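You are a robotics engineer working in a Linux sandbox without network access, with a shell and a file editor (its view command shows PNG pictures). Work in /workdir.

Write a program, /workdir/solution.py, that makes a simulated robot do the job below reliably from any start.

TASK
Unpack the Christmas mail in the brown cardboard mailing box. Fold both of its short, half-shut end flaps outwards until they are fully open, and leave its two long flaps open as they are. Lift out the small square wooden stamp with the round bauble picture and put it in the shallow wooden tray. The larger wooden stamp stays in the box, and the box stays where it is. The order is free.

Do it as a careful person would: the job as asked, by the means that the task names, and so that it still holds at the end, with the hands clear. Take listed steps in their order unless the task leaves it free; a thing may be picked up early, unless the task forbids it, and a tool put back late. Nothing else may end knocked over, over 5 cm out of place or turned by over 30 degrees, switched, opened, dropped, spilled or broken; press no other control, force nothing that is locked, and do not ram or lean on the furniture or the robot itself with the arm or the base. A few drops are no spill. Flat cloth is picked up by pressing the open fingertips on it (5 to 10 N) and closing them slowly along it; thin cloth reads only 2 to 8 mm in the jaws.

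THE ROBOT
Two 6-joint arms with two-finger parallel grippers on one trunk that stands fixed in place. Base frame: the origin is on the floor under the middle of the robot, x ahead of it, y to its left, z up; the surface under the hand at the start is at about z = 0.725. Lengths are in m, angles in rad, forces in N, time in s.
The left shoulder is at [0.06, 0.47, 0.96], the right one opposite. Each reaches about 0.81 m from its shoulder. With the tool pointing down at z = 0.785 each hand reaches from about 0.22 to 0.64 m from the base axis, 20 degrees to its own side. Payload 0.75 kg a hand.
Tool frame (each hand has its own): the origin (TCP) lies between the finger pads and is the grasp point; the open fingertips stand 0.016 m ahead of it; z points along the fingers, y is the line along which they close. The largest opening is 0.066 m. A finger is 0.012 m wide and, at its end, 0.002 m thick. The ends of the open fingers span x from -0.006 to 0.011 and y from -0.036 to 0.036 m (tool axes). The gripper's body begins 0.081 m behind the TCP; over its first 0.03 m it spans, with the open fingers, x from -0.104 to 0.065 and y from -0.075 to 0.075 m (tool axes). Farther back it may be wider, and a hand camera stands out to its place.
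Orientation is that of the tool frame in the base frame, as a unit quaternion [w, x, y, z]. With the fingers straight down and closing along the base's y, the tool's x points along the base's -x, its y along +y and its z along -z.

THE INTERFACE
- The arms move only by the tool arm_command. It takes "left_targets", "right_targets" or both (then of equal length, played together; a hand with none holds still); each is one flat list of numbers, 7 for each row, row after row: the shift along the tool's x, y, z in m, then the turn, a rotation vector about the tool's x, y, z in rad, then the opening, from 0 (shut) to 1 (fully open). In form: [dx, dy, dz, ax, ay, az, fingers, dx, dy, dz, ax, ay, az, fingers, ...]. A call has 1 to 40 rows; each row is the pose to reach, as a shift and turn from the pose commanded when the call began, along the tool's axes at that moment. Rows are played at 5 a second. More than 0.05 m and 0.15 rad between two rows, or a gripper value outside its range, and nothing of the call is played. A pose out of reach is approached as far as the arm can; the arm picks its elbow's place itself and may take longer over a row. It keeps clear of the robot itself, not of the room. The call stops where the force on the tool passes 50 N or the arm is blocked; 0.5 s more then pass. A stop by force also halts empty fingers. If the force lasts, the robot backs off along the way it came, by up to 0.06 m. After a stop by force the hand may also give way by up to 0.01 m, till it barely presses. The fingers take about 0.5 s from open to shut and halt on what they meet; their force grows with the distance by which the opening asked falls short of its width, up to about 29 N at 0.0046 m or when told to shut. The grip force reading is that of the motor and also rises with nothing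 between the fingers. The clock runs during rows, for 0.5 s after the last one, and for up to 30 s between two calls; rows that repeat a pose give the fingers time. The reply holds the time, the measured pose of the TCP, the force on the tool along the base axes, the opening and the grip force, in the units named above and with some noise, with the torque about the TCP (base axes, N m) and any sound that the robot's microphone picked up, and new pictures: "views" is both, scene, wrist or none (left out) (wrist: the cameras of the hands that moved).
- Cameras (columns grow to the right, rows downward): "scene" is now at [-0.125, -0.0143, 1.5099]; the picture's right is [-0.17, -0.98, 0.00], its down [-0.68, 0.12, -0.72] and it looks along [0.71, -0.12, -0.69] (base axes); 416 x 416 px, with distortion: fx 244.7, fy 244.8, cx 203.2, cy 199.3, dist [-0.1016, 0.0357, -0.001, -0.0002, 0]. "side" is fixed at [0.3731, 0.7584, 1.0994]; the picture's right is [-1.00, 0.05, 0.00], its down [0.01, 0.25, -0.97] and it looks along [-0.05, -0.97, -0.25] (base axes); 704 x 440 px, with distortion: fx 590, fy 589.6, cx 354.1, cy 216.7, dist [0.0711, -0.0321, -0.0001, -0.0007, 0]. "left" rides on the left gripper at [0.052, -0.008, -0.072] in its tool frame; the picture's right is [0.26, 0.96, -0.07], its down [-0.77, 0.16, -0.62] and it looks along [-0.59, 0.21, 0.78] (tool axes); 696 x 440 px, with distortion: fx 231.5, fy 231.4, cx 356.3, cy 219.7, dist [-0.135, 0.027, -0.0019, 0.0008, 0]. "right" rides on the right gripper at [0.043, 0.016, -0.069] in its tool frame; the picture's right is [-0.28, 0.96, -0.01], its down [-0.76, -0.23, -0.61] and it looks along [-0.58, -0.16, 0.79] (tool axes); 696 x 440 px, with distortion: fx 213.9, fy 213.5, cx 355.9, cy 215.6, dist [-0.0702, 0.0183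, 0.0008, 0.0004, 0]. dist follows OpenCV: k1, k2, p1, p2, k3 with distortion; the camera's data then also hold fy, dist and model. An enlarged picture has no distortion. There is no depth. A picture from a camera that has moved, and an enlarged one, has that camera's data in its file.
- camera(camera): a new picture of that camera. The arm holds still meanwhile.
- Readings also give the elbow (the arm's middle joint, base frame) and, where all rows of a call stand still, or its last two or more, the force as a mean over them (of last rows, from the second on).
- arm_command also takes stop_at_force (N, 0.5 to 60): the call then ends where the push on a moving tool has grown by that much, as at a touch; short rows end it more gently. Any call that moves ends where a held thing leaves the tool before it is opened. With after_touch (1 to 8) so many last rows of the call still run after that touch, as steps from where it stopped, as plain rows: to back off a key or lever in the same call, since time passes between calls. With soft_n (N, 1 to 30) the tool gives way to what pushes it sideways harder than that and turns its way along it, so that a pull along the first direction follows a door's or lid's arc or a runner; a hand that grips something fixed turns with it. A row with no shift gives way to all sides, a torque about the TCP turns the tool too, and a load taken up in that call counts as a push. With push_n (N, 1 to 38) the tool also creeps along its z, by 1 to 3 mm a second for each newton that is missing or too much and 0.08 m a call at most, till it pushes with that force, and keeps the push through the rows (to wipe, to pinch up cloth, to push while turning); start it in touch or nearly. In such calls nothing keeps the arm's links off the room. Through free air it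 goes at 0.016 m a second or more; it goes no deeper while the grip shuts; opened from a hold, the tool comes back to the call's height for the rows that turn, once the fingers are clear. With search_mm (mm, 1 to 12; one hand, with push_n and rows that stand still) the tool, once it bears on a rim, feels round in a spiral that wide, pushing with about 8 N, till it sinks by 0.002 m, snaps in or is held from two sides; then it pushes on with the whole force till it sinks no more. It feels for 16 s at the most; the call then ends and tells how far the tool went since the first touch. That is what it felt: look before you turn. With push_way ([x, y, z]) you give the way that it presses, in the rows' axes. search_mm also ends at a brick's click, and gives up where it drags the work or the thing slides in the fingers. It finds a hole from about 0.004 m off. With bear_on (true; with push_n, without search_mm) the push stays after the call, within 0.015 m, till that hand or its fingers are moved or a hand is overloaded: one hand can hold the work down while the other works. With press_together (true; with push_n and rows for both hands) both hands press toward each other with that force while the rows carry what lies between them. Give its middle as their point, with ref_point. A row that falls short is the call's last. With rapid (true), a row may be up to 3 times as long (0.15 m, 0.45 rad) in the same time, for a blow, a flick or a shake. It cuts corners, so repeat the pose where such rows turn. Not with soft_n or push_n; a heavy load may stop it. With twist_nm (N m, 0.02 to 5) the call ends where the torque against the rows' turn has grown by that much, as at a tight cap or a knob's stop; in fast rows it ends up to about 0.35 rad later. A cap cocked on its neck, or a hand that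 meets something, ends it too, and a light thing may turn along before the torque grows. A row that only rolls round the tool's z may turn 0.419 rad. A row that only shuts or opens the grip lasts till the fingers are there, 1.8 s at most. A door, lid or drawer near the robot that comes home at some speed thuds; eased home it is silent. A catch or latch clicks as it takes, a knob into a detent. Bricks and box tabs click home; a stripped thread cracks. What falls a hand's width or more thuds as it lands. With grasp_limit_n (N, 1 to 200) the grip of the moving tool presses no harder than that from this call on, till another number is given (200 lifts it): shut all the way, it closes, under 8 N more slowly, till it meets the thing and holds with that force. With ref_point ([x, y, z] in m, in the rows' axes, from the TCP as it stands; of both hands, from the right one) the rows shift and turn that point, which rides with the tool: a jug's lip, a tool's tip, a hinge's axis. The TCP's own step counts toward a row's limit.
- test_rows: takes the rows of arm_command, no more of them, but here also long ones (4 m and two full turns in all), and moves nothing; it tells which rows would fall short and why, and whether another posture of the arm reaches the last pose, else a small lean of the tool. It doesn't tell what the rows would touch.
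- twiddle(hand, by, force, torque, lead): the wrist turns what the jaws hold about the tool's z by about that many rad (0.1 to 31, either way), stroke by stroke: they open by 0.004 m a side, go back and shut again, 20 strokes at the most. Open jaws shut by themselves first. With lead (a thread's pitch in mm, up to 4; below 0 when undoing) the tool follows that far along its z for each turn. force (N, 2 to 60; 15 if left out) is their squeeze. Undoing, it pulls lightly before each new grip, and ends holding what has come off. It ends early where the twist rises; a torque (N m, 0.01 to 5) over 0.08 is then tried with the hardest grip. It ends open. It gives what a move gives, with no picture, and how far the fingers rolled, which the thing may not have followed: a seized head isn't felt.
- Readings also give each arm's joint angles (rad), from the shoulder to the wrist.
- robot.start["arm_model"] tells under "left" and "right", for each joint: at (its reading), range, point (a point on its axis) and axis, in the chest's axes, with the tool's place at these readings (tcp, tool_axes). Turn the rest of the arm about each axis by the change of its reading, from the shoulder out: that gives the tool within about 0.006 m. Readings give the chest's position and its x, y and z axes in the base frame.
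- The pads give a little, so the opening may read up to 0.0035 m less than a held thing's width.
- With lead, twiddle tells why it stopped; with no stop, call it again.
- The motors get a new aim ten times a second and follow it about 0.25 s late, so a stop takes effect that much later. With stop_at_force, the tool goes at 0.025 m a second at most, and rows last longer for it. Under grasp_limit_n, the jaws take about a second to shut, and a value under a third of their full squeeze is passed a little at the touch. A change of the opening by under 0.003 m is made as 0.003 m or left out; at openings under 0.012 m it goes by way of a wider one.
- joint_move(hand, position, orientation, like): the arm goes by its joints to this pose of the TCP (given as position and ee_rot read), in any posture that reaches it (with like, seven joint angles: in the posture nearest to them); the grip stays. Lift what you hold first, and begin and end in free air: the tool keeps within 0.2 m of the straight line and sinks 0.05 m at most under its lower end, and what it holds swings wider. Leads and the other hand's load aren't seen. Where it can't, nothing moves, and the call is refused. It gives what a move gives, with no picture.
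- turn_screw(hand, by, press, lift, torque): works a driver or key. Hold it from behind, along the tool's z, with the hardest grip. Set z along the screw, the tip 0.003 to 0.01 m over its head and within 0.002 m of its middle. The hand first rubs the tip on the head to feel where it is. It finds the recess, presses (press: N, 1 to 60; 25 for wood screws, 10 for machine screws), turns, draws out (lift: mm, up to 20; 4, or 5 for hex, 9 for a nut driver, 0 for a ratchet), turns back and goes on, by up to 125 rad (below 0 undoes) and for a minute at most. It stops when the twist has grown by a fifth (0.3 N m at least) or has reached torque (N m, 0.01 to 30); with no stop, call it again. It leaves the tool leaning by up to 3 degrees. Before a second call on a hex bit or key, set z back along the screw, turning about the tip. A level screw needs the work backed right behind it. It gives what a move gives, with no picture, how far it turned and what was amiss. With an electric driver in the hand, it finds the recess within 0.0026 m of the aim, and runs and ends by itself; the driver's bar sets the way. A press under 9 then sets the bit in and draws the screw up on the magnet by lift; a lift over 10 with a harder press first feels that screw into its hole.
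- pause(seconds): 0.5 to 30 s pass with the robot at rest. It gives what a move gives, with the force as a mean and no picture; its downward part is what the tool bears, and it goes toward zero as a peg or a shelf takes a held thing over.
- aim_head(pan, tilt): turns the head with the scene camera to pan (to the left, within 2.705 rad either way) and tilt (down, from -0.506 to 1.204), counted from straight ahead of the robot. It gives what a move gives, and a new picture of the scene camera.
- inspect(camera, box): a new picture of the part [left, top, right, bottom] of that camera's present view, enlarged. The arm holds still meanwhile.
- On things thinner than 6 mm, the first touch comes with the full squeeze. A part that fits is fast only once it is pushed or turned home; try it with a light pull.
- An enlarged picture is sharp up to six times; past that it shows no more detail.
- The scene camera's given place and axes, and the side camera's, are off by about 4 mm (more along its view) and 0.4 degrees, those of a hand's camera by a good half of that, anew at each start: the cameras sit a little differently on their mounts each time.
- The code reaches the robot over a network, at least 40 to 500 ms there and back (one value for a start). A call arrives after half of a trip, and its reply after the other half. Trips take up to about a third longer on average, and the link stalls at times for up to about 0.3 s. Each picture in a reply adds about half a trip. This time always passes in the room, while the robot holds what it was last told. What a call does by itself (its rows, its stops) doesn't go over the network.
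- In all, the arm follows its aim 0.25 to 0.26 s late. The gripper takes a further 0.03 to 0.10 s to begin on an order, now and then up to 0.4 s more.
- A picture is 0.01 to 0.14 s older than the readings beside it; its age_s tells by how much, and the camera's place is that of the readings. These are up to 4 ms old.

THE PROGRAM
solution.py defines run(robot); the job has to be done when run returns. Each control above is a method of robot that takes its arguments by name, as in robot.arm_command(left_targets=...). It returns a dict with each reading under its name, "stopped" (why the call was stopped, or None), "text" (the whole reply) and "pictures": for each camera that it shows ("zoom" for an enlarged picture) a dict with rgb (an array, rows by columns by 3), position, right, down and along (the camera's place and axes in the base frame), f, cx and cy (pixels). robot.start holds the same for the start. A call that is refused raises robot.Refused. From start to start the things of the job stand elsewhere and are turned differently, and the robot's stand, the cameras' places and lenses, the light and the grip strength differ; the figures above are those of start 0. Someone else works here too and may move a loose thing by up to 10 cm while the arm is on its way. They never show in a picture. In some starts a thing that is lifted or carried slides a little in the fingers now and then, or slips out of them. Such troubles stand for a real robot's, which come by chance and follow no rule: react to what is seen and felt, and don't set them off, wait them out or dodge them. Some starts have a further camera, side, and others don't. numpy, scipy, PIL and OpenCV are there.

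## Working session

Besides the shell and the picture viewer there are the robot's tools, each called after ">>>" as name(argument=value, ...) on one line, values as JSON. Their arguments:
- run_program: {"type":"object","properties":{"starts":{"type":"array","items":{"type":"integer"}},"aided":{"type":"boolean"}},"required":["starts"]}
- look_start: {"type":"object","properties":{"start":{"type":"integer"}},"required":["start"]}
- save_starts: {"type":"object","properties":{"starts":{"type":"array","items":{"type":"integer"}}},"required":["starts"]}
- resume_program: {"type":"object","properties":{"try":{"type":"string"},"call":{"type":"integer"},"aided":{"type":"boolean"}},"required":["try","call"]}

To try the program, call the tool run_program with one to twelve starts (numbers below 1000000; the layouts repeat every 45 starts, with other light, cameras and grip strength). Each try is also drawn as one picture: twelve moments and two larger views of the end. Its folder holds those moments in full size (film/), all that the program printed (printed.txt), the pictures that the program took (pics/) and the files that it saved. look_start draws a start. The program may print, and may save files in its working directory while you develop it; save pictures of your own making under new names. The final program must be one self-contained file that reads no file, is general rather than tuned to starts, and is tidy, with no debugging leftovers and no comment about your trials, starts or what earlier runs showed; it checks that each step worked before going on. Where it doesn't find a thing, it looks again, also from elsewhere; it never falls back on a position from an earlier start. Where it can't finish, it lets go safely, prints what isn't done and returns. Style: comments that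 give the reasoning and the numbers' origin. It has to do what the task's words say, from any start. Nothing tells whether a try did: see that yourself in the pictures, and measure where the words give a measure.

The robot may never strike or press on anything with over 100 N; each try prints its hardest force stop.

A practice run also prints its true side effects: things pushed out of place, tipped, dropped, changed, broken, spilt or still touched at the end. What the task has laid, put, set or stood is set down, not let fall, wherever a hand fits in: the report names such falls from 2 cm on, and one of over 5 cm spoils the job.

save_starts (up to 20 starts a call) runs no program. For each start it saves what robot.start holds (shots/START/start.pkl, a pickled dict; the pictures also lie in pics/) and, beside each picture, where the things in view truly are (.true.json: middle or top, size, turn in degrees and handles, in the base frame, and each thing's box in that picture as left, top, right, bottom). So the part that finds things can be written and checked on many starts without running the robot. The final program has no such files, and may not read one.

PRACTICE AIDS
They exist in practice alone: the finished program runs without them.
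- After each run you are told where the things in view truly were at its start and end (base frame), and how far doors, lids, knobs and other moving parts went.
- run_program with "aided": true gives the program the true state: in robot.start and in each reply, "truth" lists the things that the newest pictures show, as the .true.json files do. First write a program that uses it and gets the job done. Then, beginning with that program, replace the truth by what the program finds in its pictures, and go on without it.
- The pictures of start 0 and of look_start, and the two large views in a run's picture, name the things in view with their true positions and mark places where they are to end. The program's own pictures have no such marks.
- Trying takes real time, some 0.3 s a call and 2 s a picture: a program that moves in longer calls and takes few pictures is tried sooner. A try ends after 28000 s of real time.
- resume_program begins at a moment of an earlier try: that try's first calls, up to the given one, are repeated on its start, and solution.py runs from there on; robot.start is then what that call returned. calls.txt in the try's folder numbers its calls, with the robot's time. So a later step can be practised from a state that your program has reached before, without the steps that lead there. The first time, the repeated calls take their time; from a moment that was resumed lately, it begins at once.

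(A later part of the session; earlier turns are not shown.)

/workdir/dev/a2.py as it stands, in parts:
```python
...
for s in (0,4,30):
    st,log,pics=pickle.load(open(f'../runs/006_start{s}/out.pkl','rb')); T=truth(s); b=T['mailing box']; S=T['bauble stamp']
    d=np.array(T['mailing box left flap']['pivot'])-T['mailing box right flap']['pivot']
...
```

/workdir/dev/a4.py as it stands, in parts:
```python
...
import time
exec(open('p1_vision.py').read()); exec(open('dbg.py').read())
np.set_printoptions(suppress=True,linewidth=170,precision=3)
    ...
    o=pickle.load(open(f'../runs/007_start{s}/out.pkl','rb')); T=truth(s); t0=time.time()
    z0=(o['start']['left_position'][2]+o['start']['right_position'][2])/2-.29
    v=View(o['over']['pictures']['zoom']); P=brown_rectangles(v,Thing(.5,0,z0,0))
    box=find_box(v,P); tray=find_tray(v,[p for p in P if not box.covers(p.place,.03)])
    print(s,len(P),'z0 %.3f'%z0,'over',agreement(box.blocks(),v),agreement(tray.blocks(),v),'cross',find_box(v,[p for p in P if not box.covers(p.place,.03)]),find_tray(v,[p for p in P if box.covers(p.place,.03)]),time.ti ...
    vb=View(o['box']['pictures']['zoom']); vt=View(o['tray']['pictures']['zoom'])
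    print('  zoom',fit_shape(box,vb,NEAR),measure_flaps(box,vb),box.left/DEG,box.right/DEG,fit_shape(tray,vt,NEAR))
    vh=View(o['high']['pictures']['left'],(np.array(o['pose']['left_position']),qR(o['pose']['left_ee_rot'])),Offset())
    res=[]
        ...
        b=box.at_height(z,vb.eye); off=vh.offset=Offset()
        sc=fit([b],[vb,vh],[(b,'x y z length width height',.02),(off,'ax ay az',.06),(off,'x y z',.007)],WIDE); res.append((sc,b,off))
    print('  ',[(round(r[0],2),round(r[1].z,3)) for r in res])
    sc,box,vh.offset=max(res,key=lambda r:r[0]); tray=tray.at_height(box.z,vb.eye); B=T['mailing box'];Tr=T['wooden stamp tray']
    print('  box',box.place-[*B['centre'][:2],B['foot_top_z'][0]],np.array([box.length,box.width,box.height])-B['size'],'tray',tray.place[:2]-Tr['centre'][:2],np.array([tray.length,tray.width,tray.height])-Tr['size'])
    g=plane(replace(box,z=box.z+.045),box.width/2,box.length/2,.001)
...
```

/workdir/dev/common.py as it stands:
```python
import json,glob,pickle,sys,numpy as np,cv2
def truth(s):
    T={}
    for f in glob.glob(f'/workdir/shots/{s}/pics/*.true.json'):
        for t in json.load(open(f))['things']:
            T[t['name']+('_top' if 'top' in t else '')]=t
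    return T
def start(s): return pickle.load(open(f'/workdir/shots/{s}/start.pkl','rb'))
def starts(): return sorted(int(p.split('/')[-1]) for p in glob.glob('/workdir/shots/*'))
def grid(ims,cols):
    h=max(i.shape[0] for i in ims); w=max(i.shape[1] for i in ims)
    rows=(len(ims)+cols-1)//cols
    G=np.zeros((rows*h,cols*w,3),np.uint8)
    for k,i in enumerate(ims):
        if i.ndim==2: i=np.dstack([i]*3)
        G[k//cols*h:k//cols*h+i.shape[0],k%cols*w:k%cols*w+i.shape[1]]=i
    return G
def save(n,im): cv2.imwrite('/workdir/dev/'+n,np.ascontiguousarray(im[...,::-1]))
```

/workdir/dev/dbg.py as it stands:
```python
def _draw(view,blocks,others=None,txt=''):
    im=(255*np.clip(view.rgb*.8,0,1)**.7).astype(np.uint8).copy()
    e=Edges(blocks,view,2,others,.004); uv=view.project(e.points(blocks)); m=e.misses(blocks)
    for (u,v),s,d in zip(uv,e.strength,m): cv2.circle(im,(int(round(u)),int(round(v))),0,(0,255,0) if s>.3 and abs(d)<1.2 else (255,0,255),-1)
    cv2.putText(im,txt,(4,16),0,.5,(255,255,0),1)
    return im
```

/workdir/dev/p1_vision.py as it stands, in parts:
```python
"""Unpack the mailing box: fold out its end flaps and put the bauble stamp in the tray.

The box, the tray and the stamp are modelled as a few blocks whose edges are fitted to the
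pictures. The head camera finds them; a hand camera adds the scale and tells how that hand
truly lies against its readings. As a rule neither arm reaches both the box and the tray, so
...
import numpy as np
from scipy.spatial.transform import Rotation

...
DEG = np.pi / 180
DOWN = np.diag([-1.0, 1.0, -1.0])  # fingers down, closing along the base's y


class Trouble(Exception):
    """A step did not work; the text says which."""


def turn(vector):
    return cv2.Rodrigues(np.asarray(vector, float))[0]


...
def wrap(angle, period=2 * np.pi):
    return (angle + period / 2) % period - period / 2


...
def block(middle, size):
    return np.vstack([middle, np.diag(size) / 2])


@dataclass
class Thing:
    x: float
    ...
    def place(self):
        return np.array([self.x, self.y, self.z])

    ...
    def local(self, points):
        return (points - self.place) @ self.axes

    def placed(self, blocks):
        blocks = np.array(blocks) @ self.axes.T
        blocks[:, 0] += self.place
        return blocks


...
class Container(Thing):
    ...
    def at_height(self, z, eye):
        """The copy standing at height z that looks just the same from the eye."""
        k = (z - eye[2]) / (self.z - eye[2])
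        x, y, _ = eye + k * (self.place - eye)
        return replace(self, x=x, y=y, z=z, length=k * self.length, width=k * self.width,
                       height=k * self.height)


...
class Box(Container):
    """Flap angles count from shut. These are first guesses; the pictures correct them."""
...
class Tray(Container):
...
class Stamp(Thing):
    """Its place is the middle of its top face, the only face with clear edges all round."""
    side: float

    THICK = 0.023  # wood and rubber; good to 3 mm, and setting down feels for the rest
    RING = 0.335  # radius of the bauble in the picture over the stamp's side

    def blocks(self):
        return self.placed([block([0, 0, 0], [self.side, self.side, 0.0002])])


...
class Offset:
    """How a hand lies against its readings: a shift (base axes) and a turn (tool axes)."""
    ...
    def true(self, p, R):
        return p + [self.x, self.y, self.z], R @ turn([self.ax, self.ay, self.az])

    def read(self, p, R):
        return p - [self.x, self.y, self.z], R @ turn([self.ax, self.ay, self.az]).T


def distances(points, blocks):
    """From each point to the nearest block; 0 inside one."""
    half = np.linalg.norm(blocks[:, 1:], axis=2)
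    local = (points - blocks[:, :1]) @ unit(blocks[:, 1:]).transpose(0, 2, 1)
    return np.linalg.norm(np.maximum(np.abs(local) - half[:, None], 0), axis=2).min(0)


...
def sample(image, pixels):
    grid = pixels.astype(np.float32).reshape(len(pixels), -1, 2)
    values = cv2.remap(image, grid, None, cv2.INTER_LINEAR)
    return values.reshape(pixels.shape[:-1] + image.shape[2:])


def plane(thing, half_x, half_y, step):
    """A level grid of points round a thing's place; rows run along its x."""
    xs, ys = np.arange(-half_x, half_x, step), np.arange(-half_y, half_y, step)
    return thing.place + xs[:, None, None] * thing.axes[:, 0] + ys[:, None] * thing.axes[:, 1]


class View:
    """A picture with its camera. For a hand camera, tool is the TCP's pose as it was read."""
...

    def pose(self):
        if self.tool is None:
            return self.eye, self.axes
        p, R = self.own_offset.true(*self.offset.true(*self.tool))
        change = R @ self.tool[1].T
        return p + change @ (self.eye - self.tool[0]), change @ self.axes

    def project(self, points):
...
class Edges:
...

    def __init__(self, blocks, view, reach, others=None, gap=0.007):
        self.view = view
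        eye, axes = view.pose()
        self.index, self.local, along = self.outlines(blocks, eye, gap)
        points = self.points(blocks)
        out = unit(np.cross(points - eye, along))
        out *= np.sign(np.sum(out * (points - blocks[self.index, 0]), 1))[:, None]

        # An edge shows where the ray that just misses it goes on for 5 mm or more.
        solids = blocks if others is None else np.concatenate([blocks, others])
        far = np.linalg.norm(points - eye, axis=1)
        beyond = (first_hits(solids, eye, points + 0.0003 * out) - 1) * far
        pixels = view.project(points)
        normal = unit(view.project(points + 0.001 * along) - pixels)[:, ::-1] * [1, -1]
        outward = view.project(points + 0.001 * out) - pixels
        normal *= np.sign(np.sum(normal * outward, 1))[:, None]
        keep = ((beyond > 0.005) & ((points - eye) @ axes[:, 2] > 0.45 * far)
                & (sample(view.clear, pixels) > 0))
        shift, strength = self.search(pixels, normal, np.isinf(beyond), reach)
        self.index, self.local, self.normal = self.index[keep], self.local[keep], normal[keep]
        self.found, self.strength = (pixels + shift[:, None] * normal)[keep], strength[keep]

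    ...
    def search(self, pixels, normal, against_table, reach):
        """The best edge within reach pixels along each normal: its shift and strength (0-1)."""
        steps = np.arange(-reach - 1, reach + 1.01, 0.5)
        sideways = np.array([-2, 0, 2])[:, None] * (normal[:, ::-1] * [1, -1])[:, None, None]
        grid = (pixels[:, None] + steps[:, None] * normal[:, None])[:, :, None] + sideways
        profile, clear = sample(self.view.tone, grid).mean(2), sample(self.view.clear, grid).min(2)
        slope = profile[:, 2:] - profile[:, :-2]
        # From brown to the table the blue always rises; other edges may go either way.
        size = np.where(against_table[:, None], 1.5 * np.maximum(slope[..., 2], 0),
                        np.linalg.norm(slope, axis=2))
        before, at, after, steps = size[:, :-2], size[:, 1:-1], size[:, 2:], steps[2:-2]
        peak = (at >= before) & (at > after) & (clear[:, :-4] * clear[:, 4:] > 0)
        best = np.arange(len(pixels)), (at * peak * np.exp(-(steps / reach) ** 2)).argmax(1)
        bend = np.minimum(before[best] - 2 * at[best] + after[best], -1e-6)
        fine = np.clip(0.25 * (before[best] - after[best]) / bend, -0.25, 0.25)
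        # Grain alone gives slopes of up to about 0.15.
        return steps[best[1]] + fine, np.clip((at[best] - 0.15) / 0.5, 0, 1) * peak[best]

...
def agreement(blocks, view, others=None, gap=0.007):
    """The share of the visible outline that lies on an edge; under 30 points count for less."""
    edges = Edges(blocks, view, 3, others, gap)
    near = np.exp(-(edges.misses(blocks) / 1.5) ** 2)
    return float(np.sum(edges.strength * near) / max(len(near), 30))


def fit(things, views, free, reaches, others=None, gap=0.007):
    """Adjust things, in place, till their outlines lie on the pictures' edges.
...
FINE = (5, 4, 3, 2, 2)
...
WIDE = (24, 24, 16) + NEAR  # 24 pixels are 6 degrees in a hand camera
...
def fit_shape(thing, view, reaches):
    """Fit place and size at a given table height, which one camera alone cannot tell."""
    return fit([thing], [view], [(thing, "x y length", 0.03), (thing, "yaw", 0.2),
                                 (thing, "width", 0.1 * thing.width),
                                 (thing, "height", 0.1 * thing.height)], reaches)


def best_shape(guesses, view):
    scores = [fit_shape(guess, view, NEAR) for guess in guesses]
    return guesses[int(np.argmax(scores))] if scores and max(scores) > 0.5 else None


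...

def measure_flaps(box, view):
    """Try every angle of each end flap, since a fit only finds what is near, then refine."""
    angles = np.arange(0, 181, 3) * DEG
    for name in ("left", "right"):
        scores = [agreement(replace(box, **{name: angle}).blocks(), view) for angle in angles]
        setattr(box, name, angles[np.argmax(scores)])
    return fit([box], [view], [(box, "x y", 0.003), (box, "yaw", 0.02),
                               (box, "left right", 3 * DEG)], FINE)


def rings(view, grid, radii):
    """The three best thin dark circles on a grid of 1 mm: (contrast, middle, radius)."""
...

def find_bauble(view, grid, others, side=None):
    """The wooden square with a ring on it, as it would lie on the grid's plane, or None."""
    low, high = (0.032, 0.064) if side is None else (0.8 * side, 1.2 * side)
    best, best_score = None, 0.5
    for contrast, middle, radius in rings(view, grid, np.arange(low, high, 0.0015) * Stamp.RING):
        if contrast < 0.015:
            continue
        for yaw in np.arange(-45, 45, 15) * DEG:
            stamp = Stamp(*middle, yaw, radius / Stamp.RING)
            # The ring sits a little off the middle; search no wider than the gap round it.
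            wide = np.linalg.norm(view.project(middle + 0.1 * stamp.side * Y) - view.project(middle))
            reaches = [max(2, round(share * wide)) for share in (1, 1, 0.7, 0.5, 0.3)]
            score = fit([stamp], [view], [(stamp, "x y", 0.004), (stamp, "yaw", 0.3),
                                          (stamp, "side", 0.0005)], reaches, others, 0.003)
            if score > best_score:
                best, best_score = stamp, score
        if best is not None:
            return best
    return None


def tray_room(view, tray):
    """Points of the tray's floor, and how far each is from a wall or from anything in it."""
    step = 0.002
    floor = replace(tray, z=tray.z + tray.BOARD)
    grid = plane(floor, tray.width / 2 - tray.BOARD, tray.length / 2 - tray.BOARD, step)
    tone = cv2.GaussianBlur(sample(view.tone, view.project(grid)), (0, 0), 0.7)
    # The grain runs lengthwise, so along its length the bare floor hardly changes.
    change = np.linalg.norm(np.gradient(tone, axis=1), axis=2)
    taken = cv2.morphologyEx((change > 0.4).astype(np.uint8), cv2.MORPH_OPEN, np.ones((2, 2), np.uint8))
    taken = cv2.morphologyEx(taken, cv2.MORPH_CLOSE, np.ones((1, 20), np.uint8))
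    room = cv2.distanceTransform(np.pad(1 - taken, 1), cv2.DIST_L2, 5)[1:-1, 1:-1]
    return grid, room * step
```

View /workdir/dev/v.png

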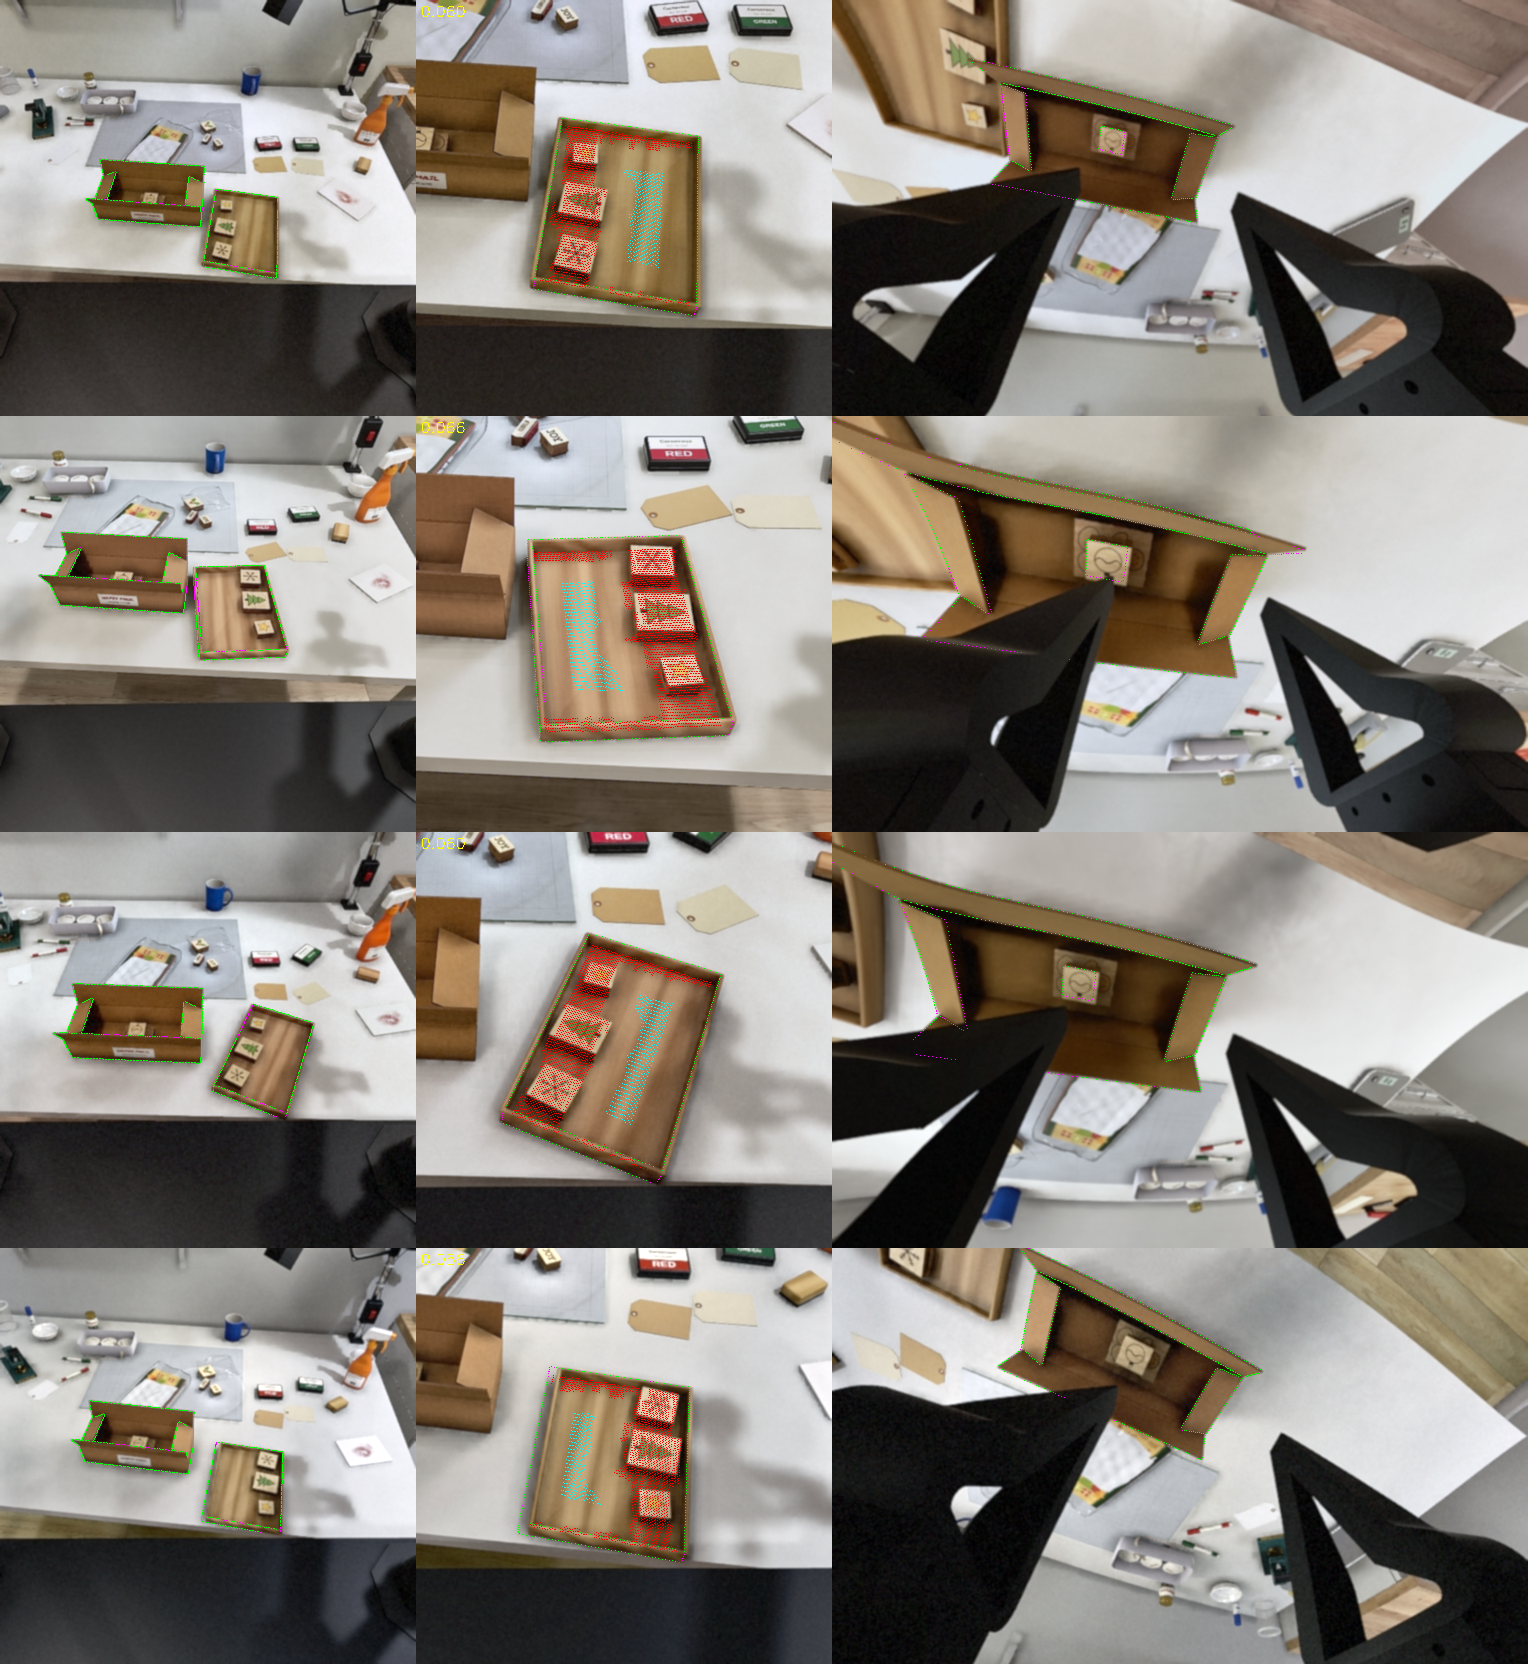

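```bash
cd /workdir/dev && python3 - <<'E'
s=open('p1_vision.py').read()
def rep(a,b):
    global s
    assert s.count(a)==1,(a,s.count(a)); s=s.replace(a,b)
rep('''def distances(points, blocks):''','''def corners(blocks):
    signs = np.array(list(itertools.product((-1, 1), repeat=3)))
    return blocks[:, :1] + signs @ blocks[:, 1:]


def finger_blocks(gap):
    """The two wedge-shaped fingers as stairs, in the tool's frame."""
    parts = []
    for side, back in itertools.product((-1, 1), np.arange(1, 9) * 0.011):
        grown = min(back, 0.06)  # they widen over their first 6 cm, to 54 by 28 mm
        wide, thick = 0.012 + 0.7 * grown, 0.002 + 0.43 * grown
        parts.append(block([0.002, side * (gap + thick) / 2, TIP - back + 0.0055],
                           [wide, thick, 0.011]))
    return np.array(parts)


def hand_points(gap):
    """Points every 6 mm along the edges of the hand's parts, in the tool's frame.

    The spans are those of the robot's description; the shape between them is the hand's
    outline as seen from the side.
    """
    bracket = moved([block([0, 0, 0], [0.046, 0.044, 0.024])], [-0.084, 0, -0.112], turn(25 * DEG * Y))
    parts = [*finger_blocks(gap), *bracket,
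             block([0, 0, -0.084], [0.04, 0.152, 0.024]),  # the fingers' rail
             block([0.043, 0, -0.082], [0.044, 0.056, 0.022]),  # the camera, on either hand
             block([-0.01, 0, -0.16], [0.1, 0.08, 0.1])]  # motor and wrist
    points = []
    for part in corners(np.array(parts)):
        for a, bit in itertools.product(range(8), (1, 2, 4)):
            if not a & bit:
                count = int(np.linalg.norm(part[a] - part[a | bit]) / 0.006) + 1
                points.append(np.linspace(part[a], part[a | bit], count + 1))
    points = np.vstack(points)
    return points[np.unique(np.round(points / 0.005), axis=0, return_index=True)[1]]


def distances(points, blocks):''')
rep('''@dataclass
class Thing:''','''def moved(blocks, p, R):
    blocks = np.array(blocks) @ R.T
    blocks[:, 0] += p
    return blocks


@dataclass
class Thing:''')
rep('''        blocks = np.array(blocks) @ self.axes.T
        blocks[:, 0] += self.place
        return blocks
''','''        return moved(blocks, self.place, self.axes)
''')
rep('''

class Trouble''','''
OPENING = 0.066
TIP = 0.016  # the fingertips stand this far ahead of the TCP


class Trouble''')
s=s.replace("base's y\n\nOPENING","base's y\nOPENING")
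rep('''        solids = blocks if others is None else np.concatenate([blocks, others])
''','''        solids = np.array([*blocks, *others, *view.fingers()])
''')
s=s.replace('others=None','others=()')
rep('''    def pose(self):
''','''    def true_tool(self):
        return self.own_offset.true(*self.offset.true(*self.tool))

    def fingers(self):
        """Hand pictures are taken with open fingers; 4 mm less covers the camera's mounting."""
        return () if self.tool is None else moved(finger_blocks(OPENING - 0.004), *self.true_tool())

    def pose(self):
''')
rep('''        p, R = self.own_offset.true(*self.offset.true(*self.tool))
''','''        p, R = self.true_tool()
''')
rep('''        # From brown to the table the blue always rises; other edges may go either way.
        size = np.where(against_table[:, None], 1.5 * np.maximum(slope[..., 2], 0),
                        np.linalg.norm(slope, axis=2))
''','''        # Against the table, blue rises and the inner side is brown, which rules out shadows.
        # Other edges may go either way.
        inside = sample(self.view.warmth, grid[:, 1:-1, 1] - 2.5 * normal[:, None])
        size = np.where(against_table[:, None],
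                        1.5 * np.maximum(slope[..., 2], 0) * np.clip(inside / 0.15, 0, 1) ** 2,
                        np.linalg.norm(slope, axis=2))
''')
a=s.index('def best_shape'); b=s.index('def measure_flaps')
s=s[:a]+'''def cover_brown(thing, view):
    """Shift, turn and scale a guess till its silhouette holds most brown and least else."""
    gain = 2 * view.brown - 1

    def changed(by):
        k = 1 + 3 * by[3]  # the factors 3 and 6 make all four move the rim about alike
        return replace(thing, x=thing.x + by[0], y=thing.y + by[1], yaw=thing.yaw + 6 * by[2],
                       length=k * thing.length, width=k * thing.width, height=k * thing.height)

    def loss(by):
        mask = np.zeros(gain.shape, np.uint8)
        for pixels in view.project(corners(changed(by).blocks())):
            cv2.fillConvexPoly(mask, cv2.convexHull(np.int32(16 * pixels)), 1, shift=4)
        return -gain[mask > 0].sum()

    simplex = 0.02 * np.vstack([np.zeros(4), np.eye(4)])
    return changed(minimize(loss, simplex[0], method="Nelder-Mead", bounds=[(-0.08, 0.08)] * 4,
                            options={"initial_simplex": simplex, "maxfev": 150}).x)


def best_shape(guesses, view):
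    guesses = [cover_brown(guess, view) for guess in guesses]
    scores = [fit_shape(guess, view, (7,) + FINE) for guess in guesses]
    return guesses[int(np.argmax(scores))] if scores and max(scores) > 0.7 else None


def find_box(view, patches):
    """Seen from the head, the box with its flaps covers more table than it stands on."""
    guesses = []
    for patch, twist in itertools.product(patches, (-12 * DEG, 12 * DEG)):
        length = 0.87 * patch.length
        x, y, _ = patch.at_height(patch.z + 0.2 * length, view.eye).place
        guesses.append(Box(x, y, patch.z, patch.yaw + twist, length, 0.38 * length, 0.23 * length))
    return best_shape(guesses, view)


def find_tray(view, patches):
    guesses = []
    for patch, ratio in itertools.product(patches, (0.6, 0.72)):
        x, y, _ = patch.at_height(patch.z + 0.014, view.eye).place
        guesses.append(Tray(x, y, patch.z, patch.yaw, patch.length, ratio * patch.length, 0.028))
    return best_shape(guesses, view)


'''+s[b:]
rep('from scipy.spatial','from scipy.optimize import minimize\nfrom scipy.spatial')
a=s.index('def find_bauble'); b=s.index('def tray_room')
s=s[:a]+'''def square_round(view, middle, radius):
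    """The stamp's top face round a ring: the square whose inside differs most from outside."""
    along = np.linspace(-0.42, 0.42, 12)[:, None]
    normals = np.array([X, Y, -X, -Y])[:, None]
    border = normals / 2 + along * np.cross(Z, normals)
    best, best_contrast = None, -1.0
    for yaw, share in itertools.product(np.arange(0, 360, 4) * DEG, (0.96, 1.0, 1.04)):
        side, axes = share * radius / Stamp.RING, turn(Z * yaw)
        stamp = Stamp(*(middle + Stamp.RING_SHIFT * side * axes[:, 0]), yaw, side)
        inner, outer = (sample(view.tone, view.project(stamp.place + (side * border + by * normals) @ axes.T))
                        for by in (-0.0015, 0.0015))
        contrast = np.sqrt(np.linalg.norm((inner - outer).mean(1), axis=1)).sum()
        if contrast > best_contrast:
            best, best_contrast = stamp, contrast
    return best


def find_bauble(view, grid, others, side=None):
    """The wooden square with a ring on it, as it would lie on the grid's plane, or None."""
    low, high = (0.032, 0.064) if side is None else (0.8 * side, 1.2 * side)
    for contrast, middle, radius in rings(view, grid, np.arange(low, high, 0.0015) * Stamp.RING):
        if contrast > 0.01:
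            stamp = square_round(view, middle, radius)
            if fit([stamp], [view], [(stamp, "x y side", 0.002), (stamp, "yaw", 0.1)],
                   (2, 2, 2), others, 0.003) > 0.55:
                return stamp
    return None


'''+s[b:]
rep('''    RING = 0.335  # radius of the bauble in the picture over the stamp's side
''','''    RING = 0.315  # radius of the bauble in the picture over the stamp's side
    RING_SHIFT = 0.05  # it sits off the middle by this share, to leave room for its cap
''')
open('p1_vision.py','w').write(s)
E
sed -i "s/(b,'x y z length width height',.02)/(b,'x y z length width height',.1)/; s/,'cross',find_box(v,\[p for p in P if not box.covers(p.place,.03)\]),find_tray(v,\[p for p in P if box.covers(p.place,.03)\])/,'cross',find_box(v,[p for p in P if tray.covers(p.place,.03)]) is not None,[(round(p.length,2),round(p.yaw\/DEG)) for p in P]/" a4.py; python3 a4.py | sed 's/np.float64//g'
cat > a5.py <<'E'
from common import *
import time
exec(open('p1_vision.py').read()); exec(open('dbg.py').read())
np.set_printoptions(suppress=True,linewidth=170,precision=3)
def qR(q): return Rotation.from_quat([q[1],q[2],q[3],q[0]]).as_matrix()
ims=[]
print(len(hand_points(.066)))
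for s in (0,4,30):
    st,log,pics=pickle.load(open(f'../runs/006_start{s}/out.pkl','rb')); T=truth(s); b=T['mailing box']; S=T['bauble stamp']
    box=Box(*b['centre'][:2],b['foot_top_z'][0],(b['yaw']+90)*DEG,*b['size'])
    for h,o,c in pics[3:12]:
        off=Offset(); v=View(c['pictures']['left'],(np.array(o['left_position']),qR(o['left_ee_rot'])),off)
        sc=fit([box],[v],[(off,'ax ay az',.06),(off,'x y z',.007)],WIDE)
        g=plane(replace(box,z=S['foot_top_z'][1]),box.width/2,box.length/2,.001)
        r=rings(v,g,np.arange(.011,.021,.0002)); sp=find_bauble(v,g,box.blocks())
        if sp: print(s,'%.2f'%sc,'%.3f %.3f'%(r[0][0],r[1][0]),'side %.4f true %.3f ratio %.3f'%(sp.side,S['size'][0],r[0][2]/sp.side),sp.local(r[0][1])[:2]/sp.side,sp.place[:2]-box.place[:2],'%.1f'%(wrap(sp.yaw-box.yaw)/DEG),'%.2f'%agreement(sp.blocks(),v,box.blocks(),.003))
        else: print(s,sc,r[0][0],None)
E
python3 a5.py
```

```text
9 2 z0 0.776 over 0.9298387992485364 0.8748241837465428 cross False [((0.29), 80), ((0.35), -10)] 0.892505407333374
  zoom 0.9165389054376969 0.9208609651923269 30.013449031744443 30.87314978589081 0.9377002513032869
   [(0.83, 0.729), (0.83, 0.729), (0.83, 0.729), (0.51, 0.781), (0.52, 0.777), (0.17, 0.819), (0.2, 0.852)]
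  box [ 0.001 -0.006 -0.001] [-0.    -0.    -0.002] tray [ 0.    -0.006] [ 0.003 -0.009 -0.009]
   [(0.026, 0.0125), (0.0, 0.0), (0.0, 0.0)] 0.04211357803821404 0.041 3.2994909286499023
1029
0 0.73 0.068 0.000 side 0.0460 true 0.046 ratio 0.304 [-0.086 -0.011] [-0.     0.001] 0.0 0.96
0 0.76 0.168 0.005 side 0.0455 true 0.046 ratio 0.307 [-0.086  0.001] [-0.     0.001] 0.1 0.99
0 0.83 0.085 0.001 side 0.0458 true 0.046 ratio 0.306 [-0.08  -0.016] [-0.001  0.001] 0.2 0.98
0 0.72 0.111 0.010 side 0.0433 true 0.046 ratio 0.309 [-0.092  0.017] [-0.004 -0.007] 0.2 0.98
0 0.85 0.087 0.004 side 0.0454 true 0.046 ratio 0.308 [-0.077 -0.001] [-0.001  0.002] 0.3 0.97
0 0.89 0.121 0.000 side 0.0457 true 0.046 ratio 0.311 [-0.086 -0.012] [-0.     0.001] -0.2 0.99
0 0.82 0.073 0.000 side 0.0468 true 0.046 ratio 0.303 [-0.075 -0.015] [0.    0.002] 0.1 0.99
0 0.95 0.101 0.000 side 0.0461 true 0.046 ratio 0.304 [-0.085  0.002] [-0.001  0.   ] -0.3 0.99
0 0.84 0.138 0.021 side 0.0460 true 0.046 ratio 0.309 [-0.083  0.009] [-0.001  0.   ] 0.2 0.99
4 0.49 0.112 0.017 side 0.0452 true 0.046 ratio 0.310 [-0.087  0.007] [0.001 0.001] -0.7 0.75
4 0.76 0.144 0.002 side 0.0453 true 0.046 ratio 0.309 [-0.078  0.001] [-0.002 -0.001] -0.1 0.98
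4 0.89 0.064 0.000 side 0.0457 true 0.046 ratio 0.302 [-0.073 -0.003] [-0.002  0.002] 0.2 0.98
4 0.74 0.060 0.000 side 0.0439 true 0.046 ratio 0.305 [-0.066  0.009] [-0.003  0.007] -0.2 1.00
4 0.92 0.116 0.001 side 0.0459 true 0.046 ratio 0.305 [-0.082 -0.007] [-0.002  0.001] 0.5 0.66
4 0.83 0.081 0.010 side 0.0461 true 0.046 ratio 0.304 [-0.08  -0.013] [-0.001  0.002] -0.3 0.99
4 0.79 0.097 0.000 side 0.0468 true 0.046 ratio 0.303 [-0.079 -0.012] [-0.001 -0.003] 0.9 0.95
4 0.46 0.096 0.001 side 0.0472 true 0.046 ratio 0.301 [-0.076  0.005] [ 0.003 -0.005] 0.7 0.94
4 0.83 0.049 0.001 side 0.0459 true 0.046 ratio 0.310 [-0.06   0.002] [-0.001  0.003] 0.5 0.96
30 0.91 0.131 0.018 side 0.0423 true 0.042 ratio 0.308 [-0.087 -0.001] [-0.001  0.002] -0.2 0.86
30 0.87 0.097 0.000 side 0.0421 true 0.042 ratio 0.309 [-0.088  0.001] [-0.001 -0.001] 0.1 0.99
30 0.89 0.060 0.005 side 0.0425 true 0.042 ratio 0.301 [-0.077 -0.014] [-0.001  0.   ] 0.3 0.99
30 0.9008543047539793 0.00416116788983345 None
30 0.88 0.087 0.000 side 0.0423 true 0.042 ratio 0.308 [-0.079 -0.007] [-0.001 -0.   ] -0.2 0.99
30 0.89 0.076 0.000 side 0.0422 true 0.042 ratio 0.308 [-0.081 -0.009] [-0.001  0.001] 0.2 0.99
30 0.86 0.041 0.000 side 0.0429 true 0.042 ratio 0.303 [-0.086 -0.018] [-0.001  0.   ] 0.1 0.95
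30 0.74 0.074 0.000 side 0.0439 true 0.042 ratio 0.301 [-0.079 -0.013] [-0.    -0.005] 0.6 0.94
30 0.88 0.061 0.007 side 0.0424 true 0.042 ratio 0.307 [-0.078 -0.017] [-0.001  0.   ] -0.0 0.99Traceback (most recent call last):
  File "/workdir/dev/a4.py", line 25, in <module>
    G,room=tray_room(vt,tray); it=_draw(vt,tray.blocks(),txt='%.3f'%room.max())
                                  ~~~~~^^^^^^^^^^^^^^^^^^^^^^^^^^^^^^^^^^^^^^^^
  File "<string>", line 3, in _draw
  File "<string>", line 319, in __init__
TypeError: Value after * must be an iterable, not NoneType
```

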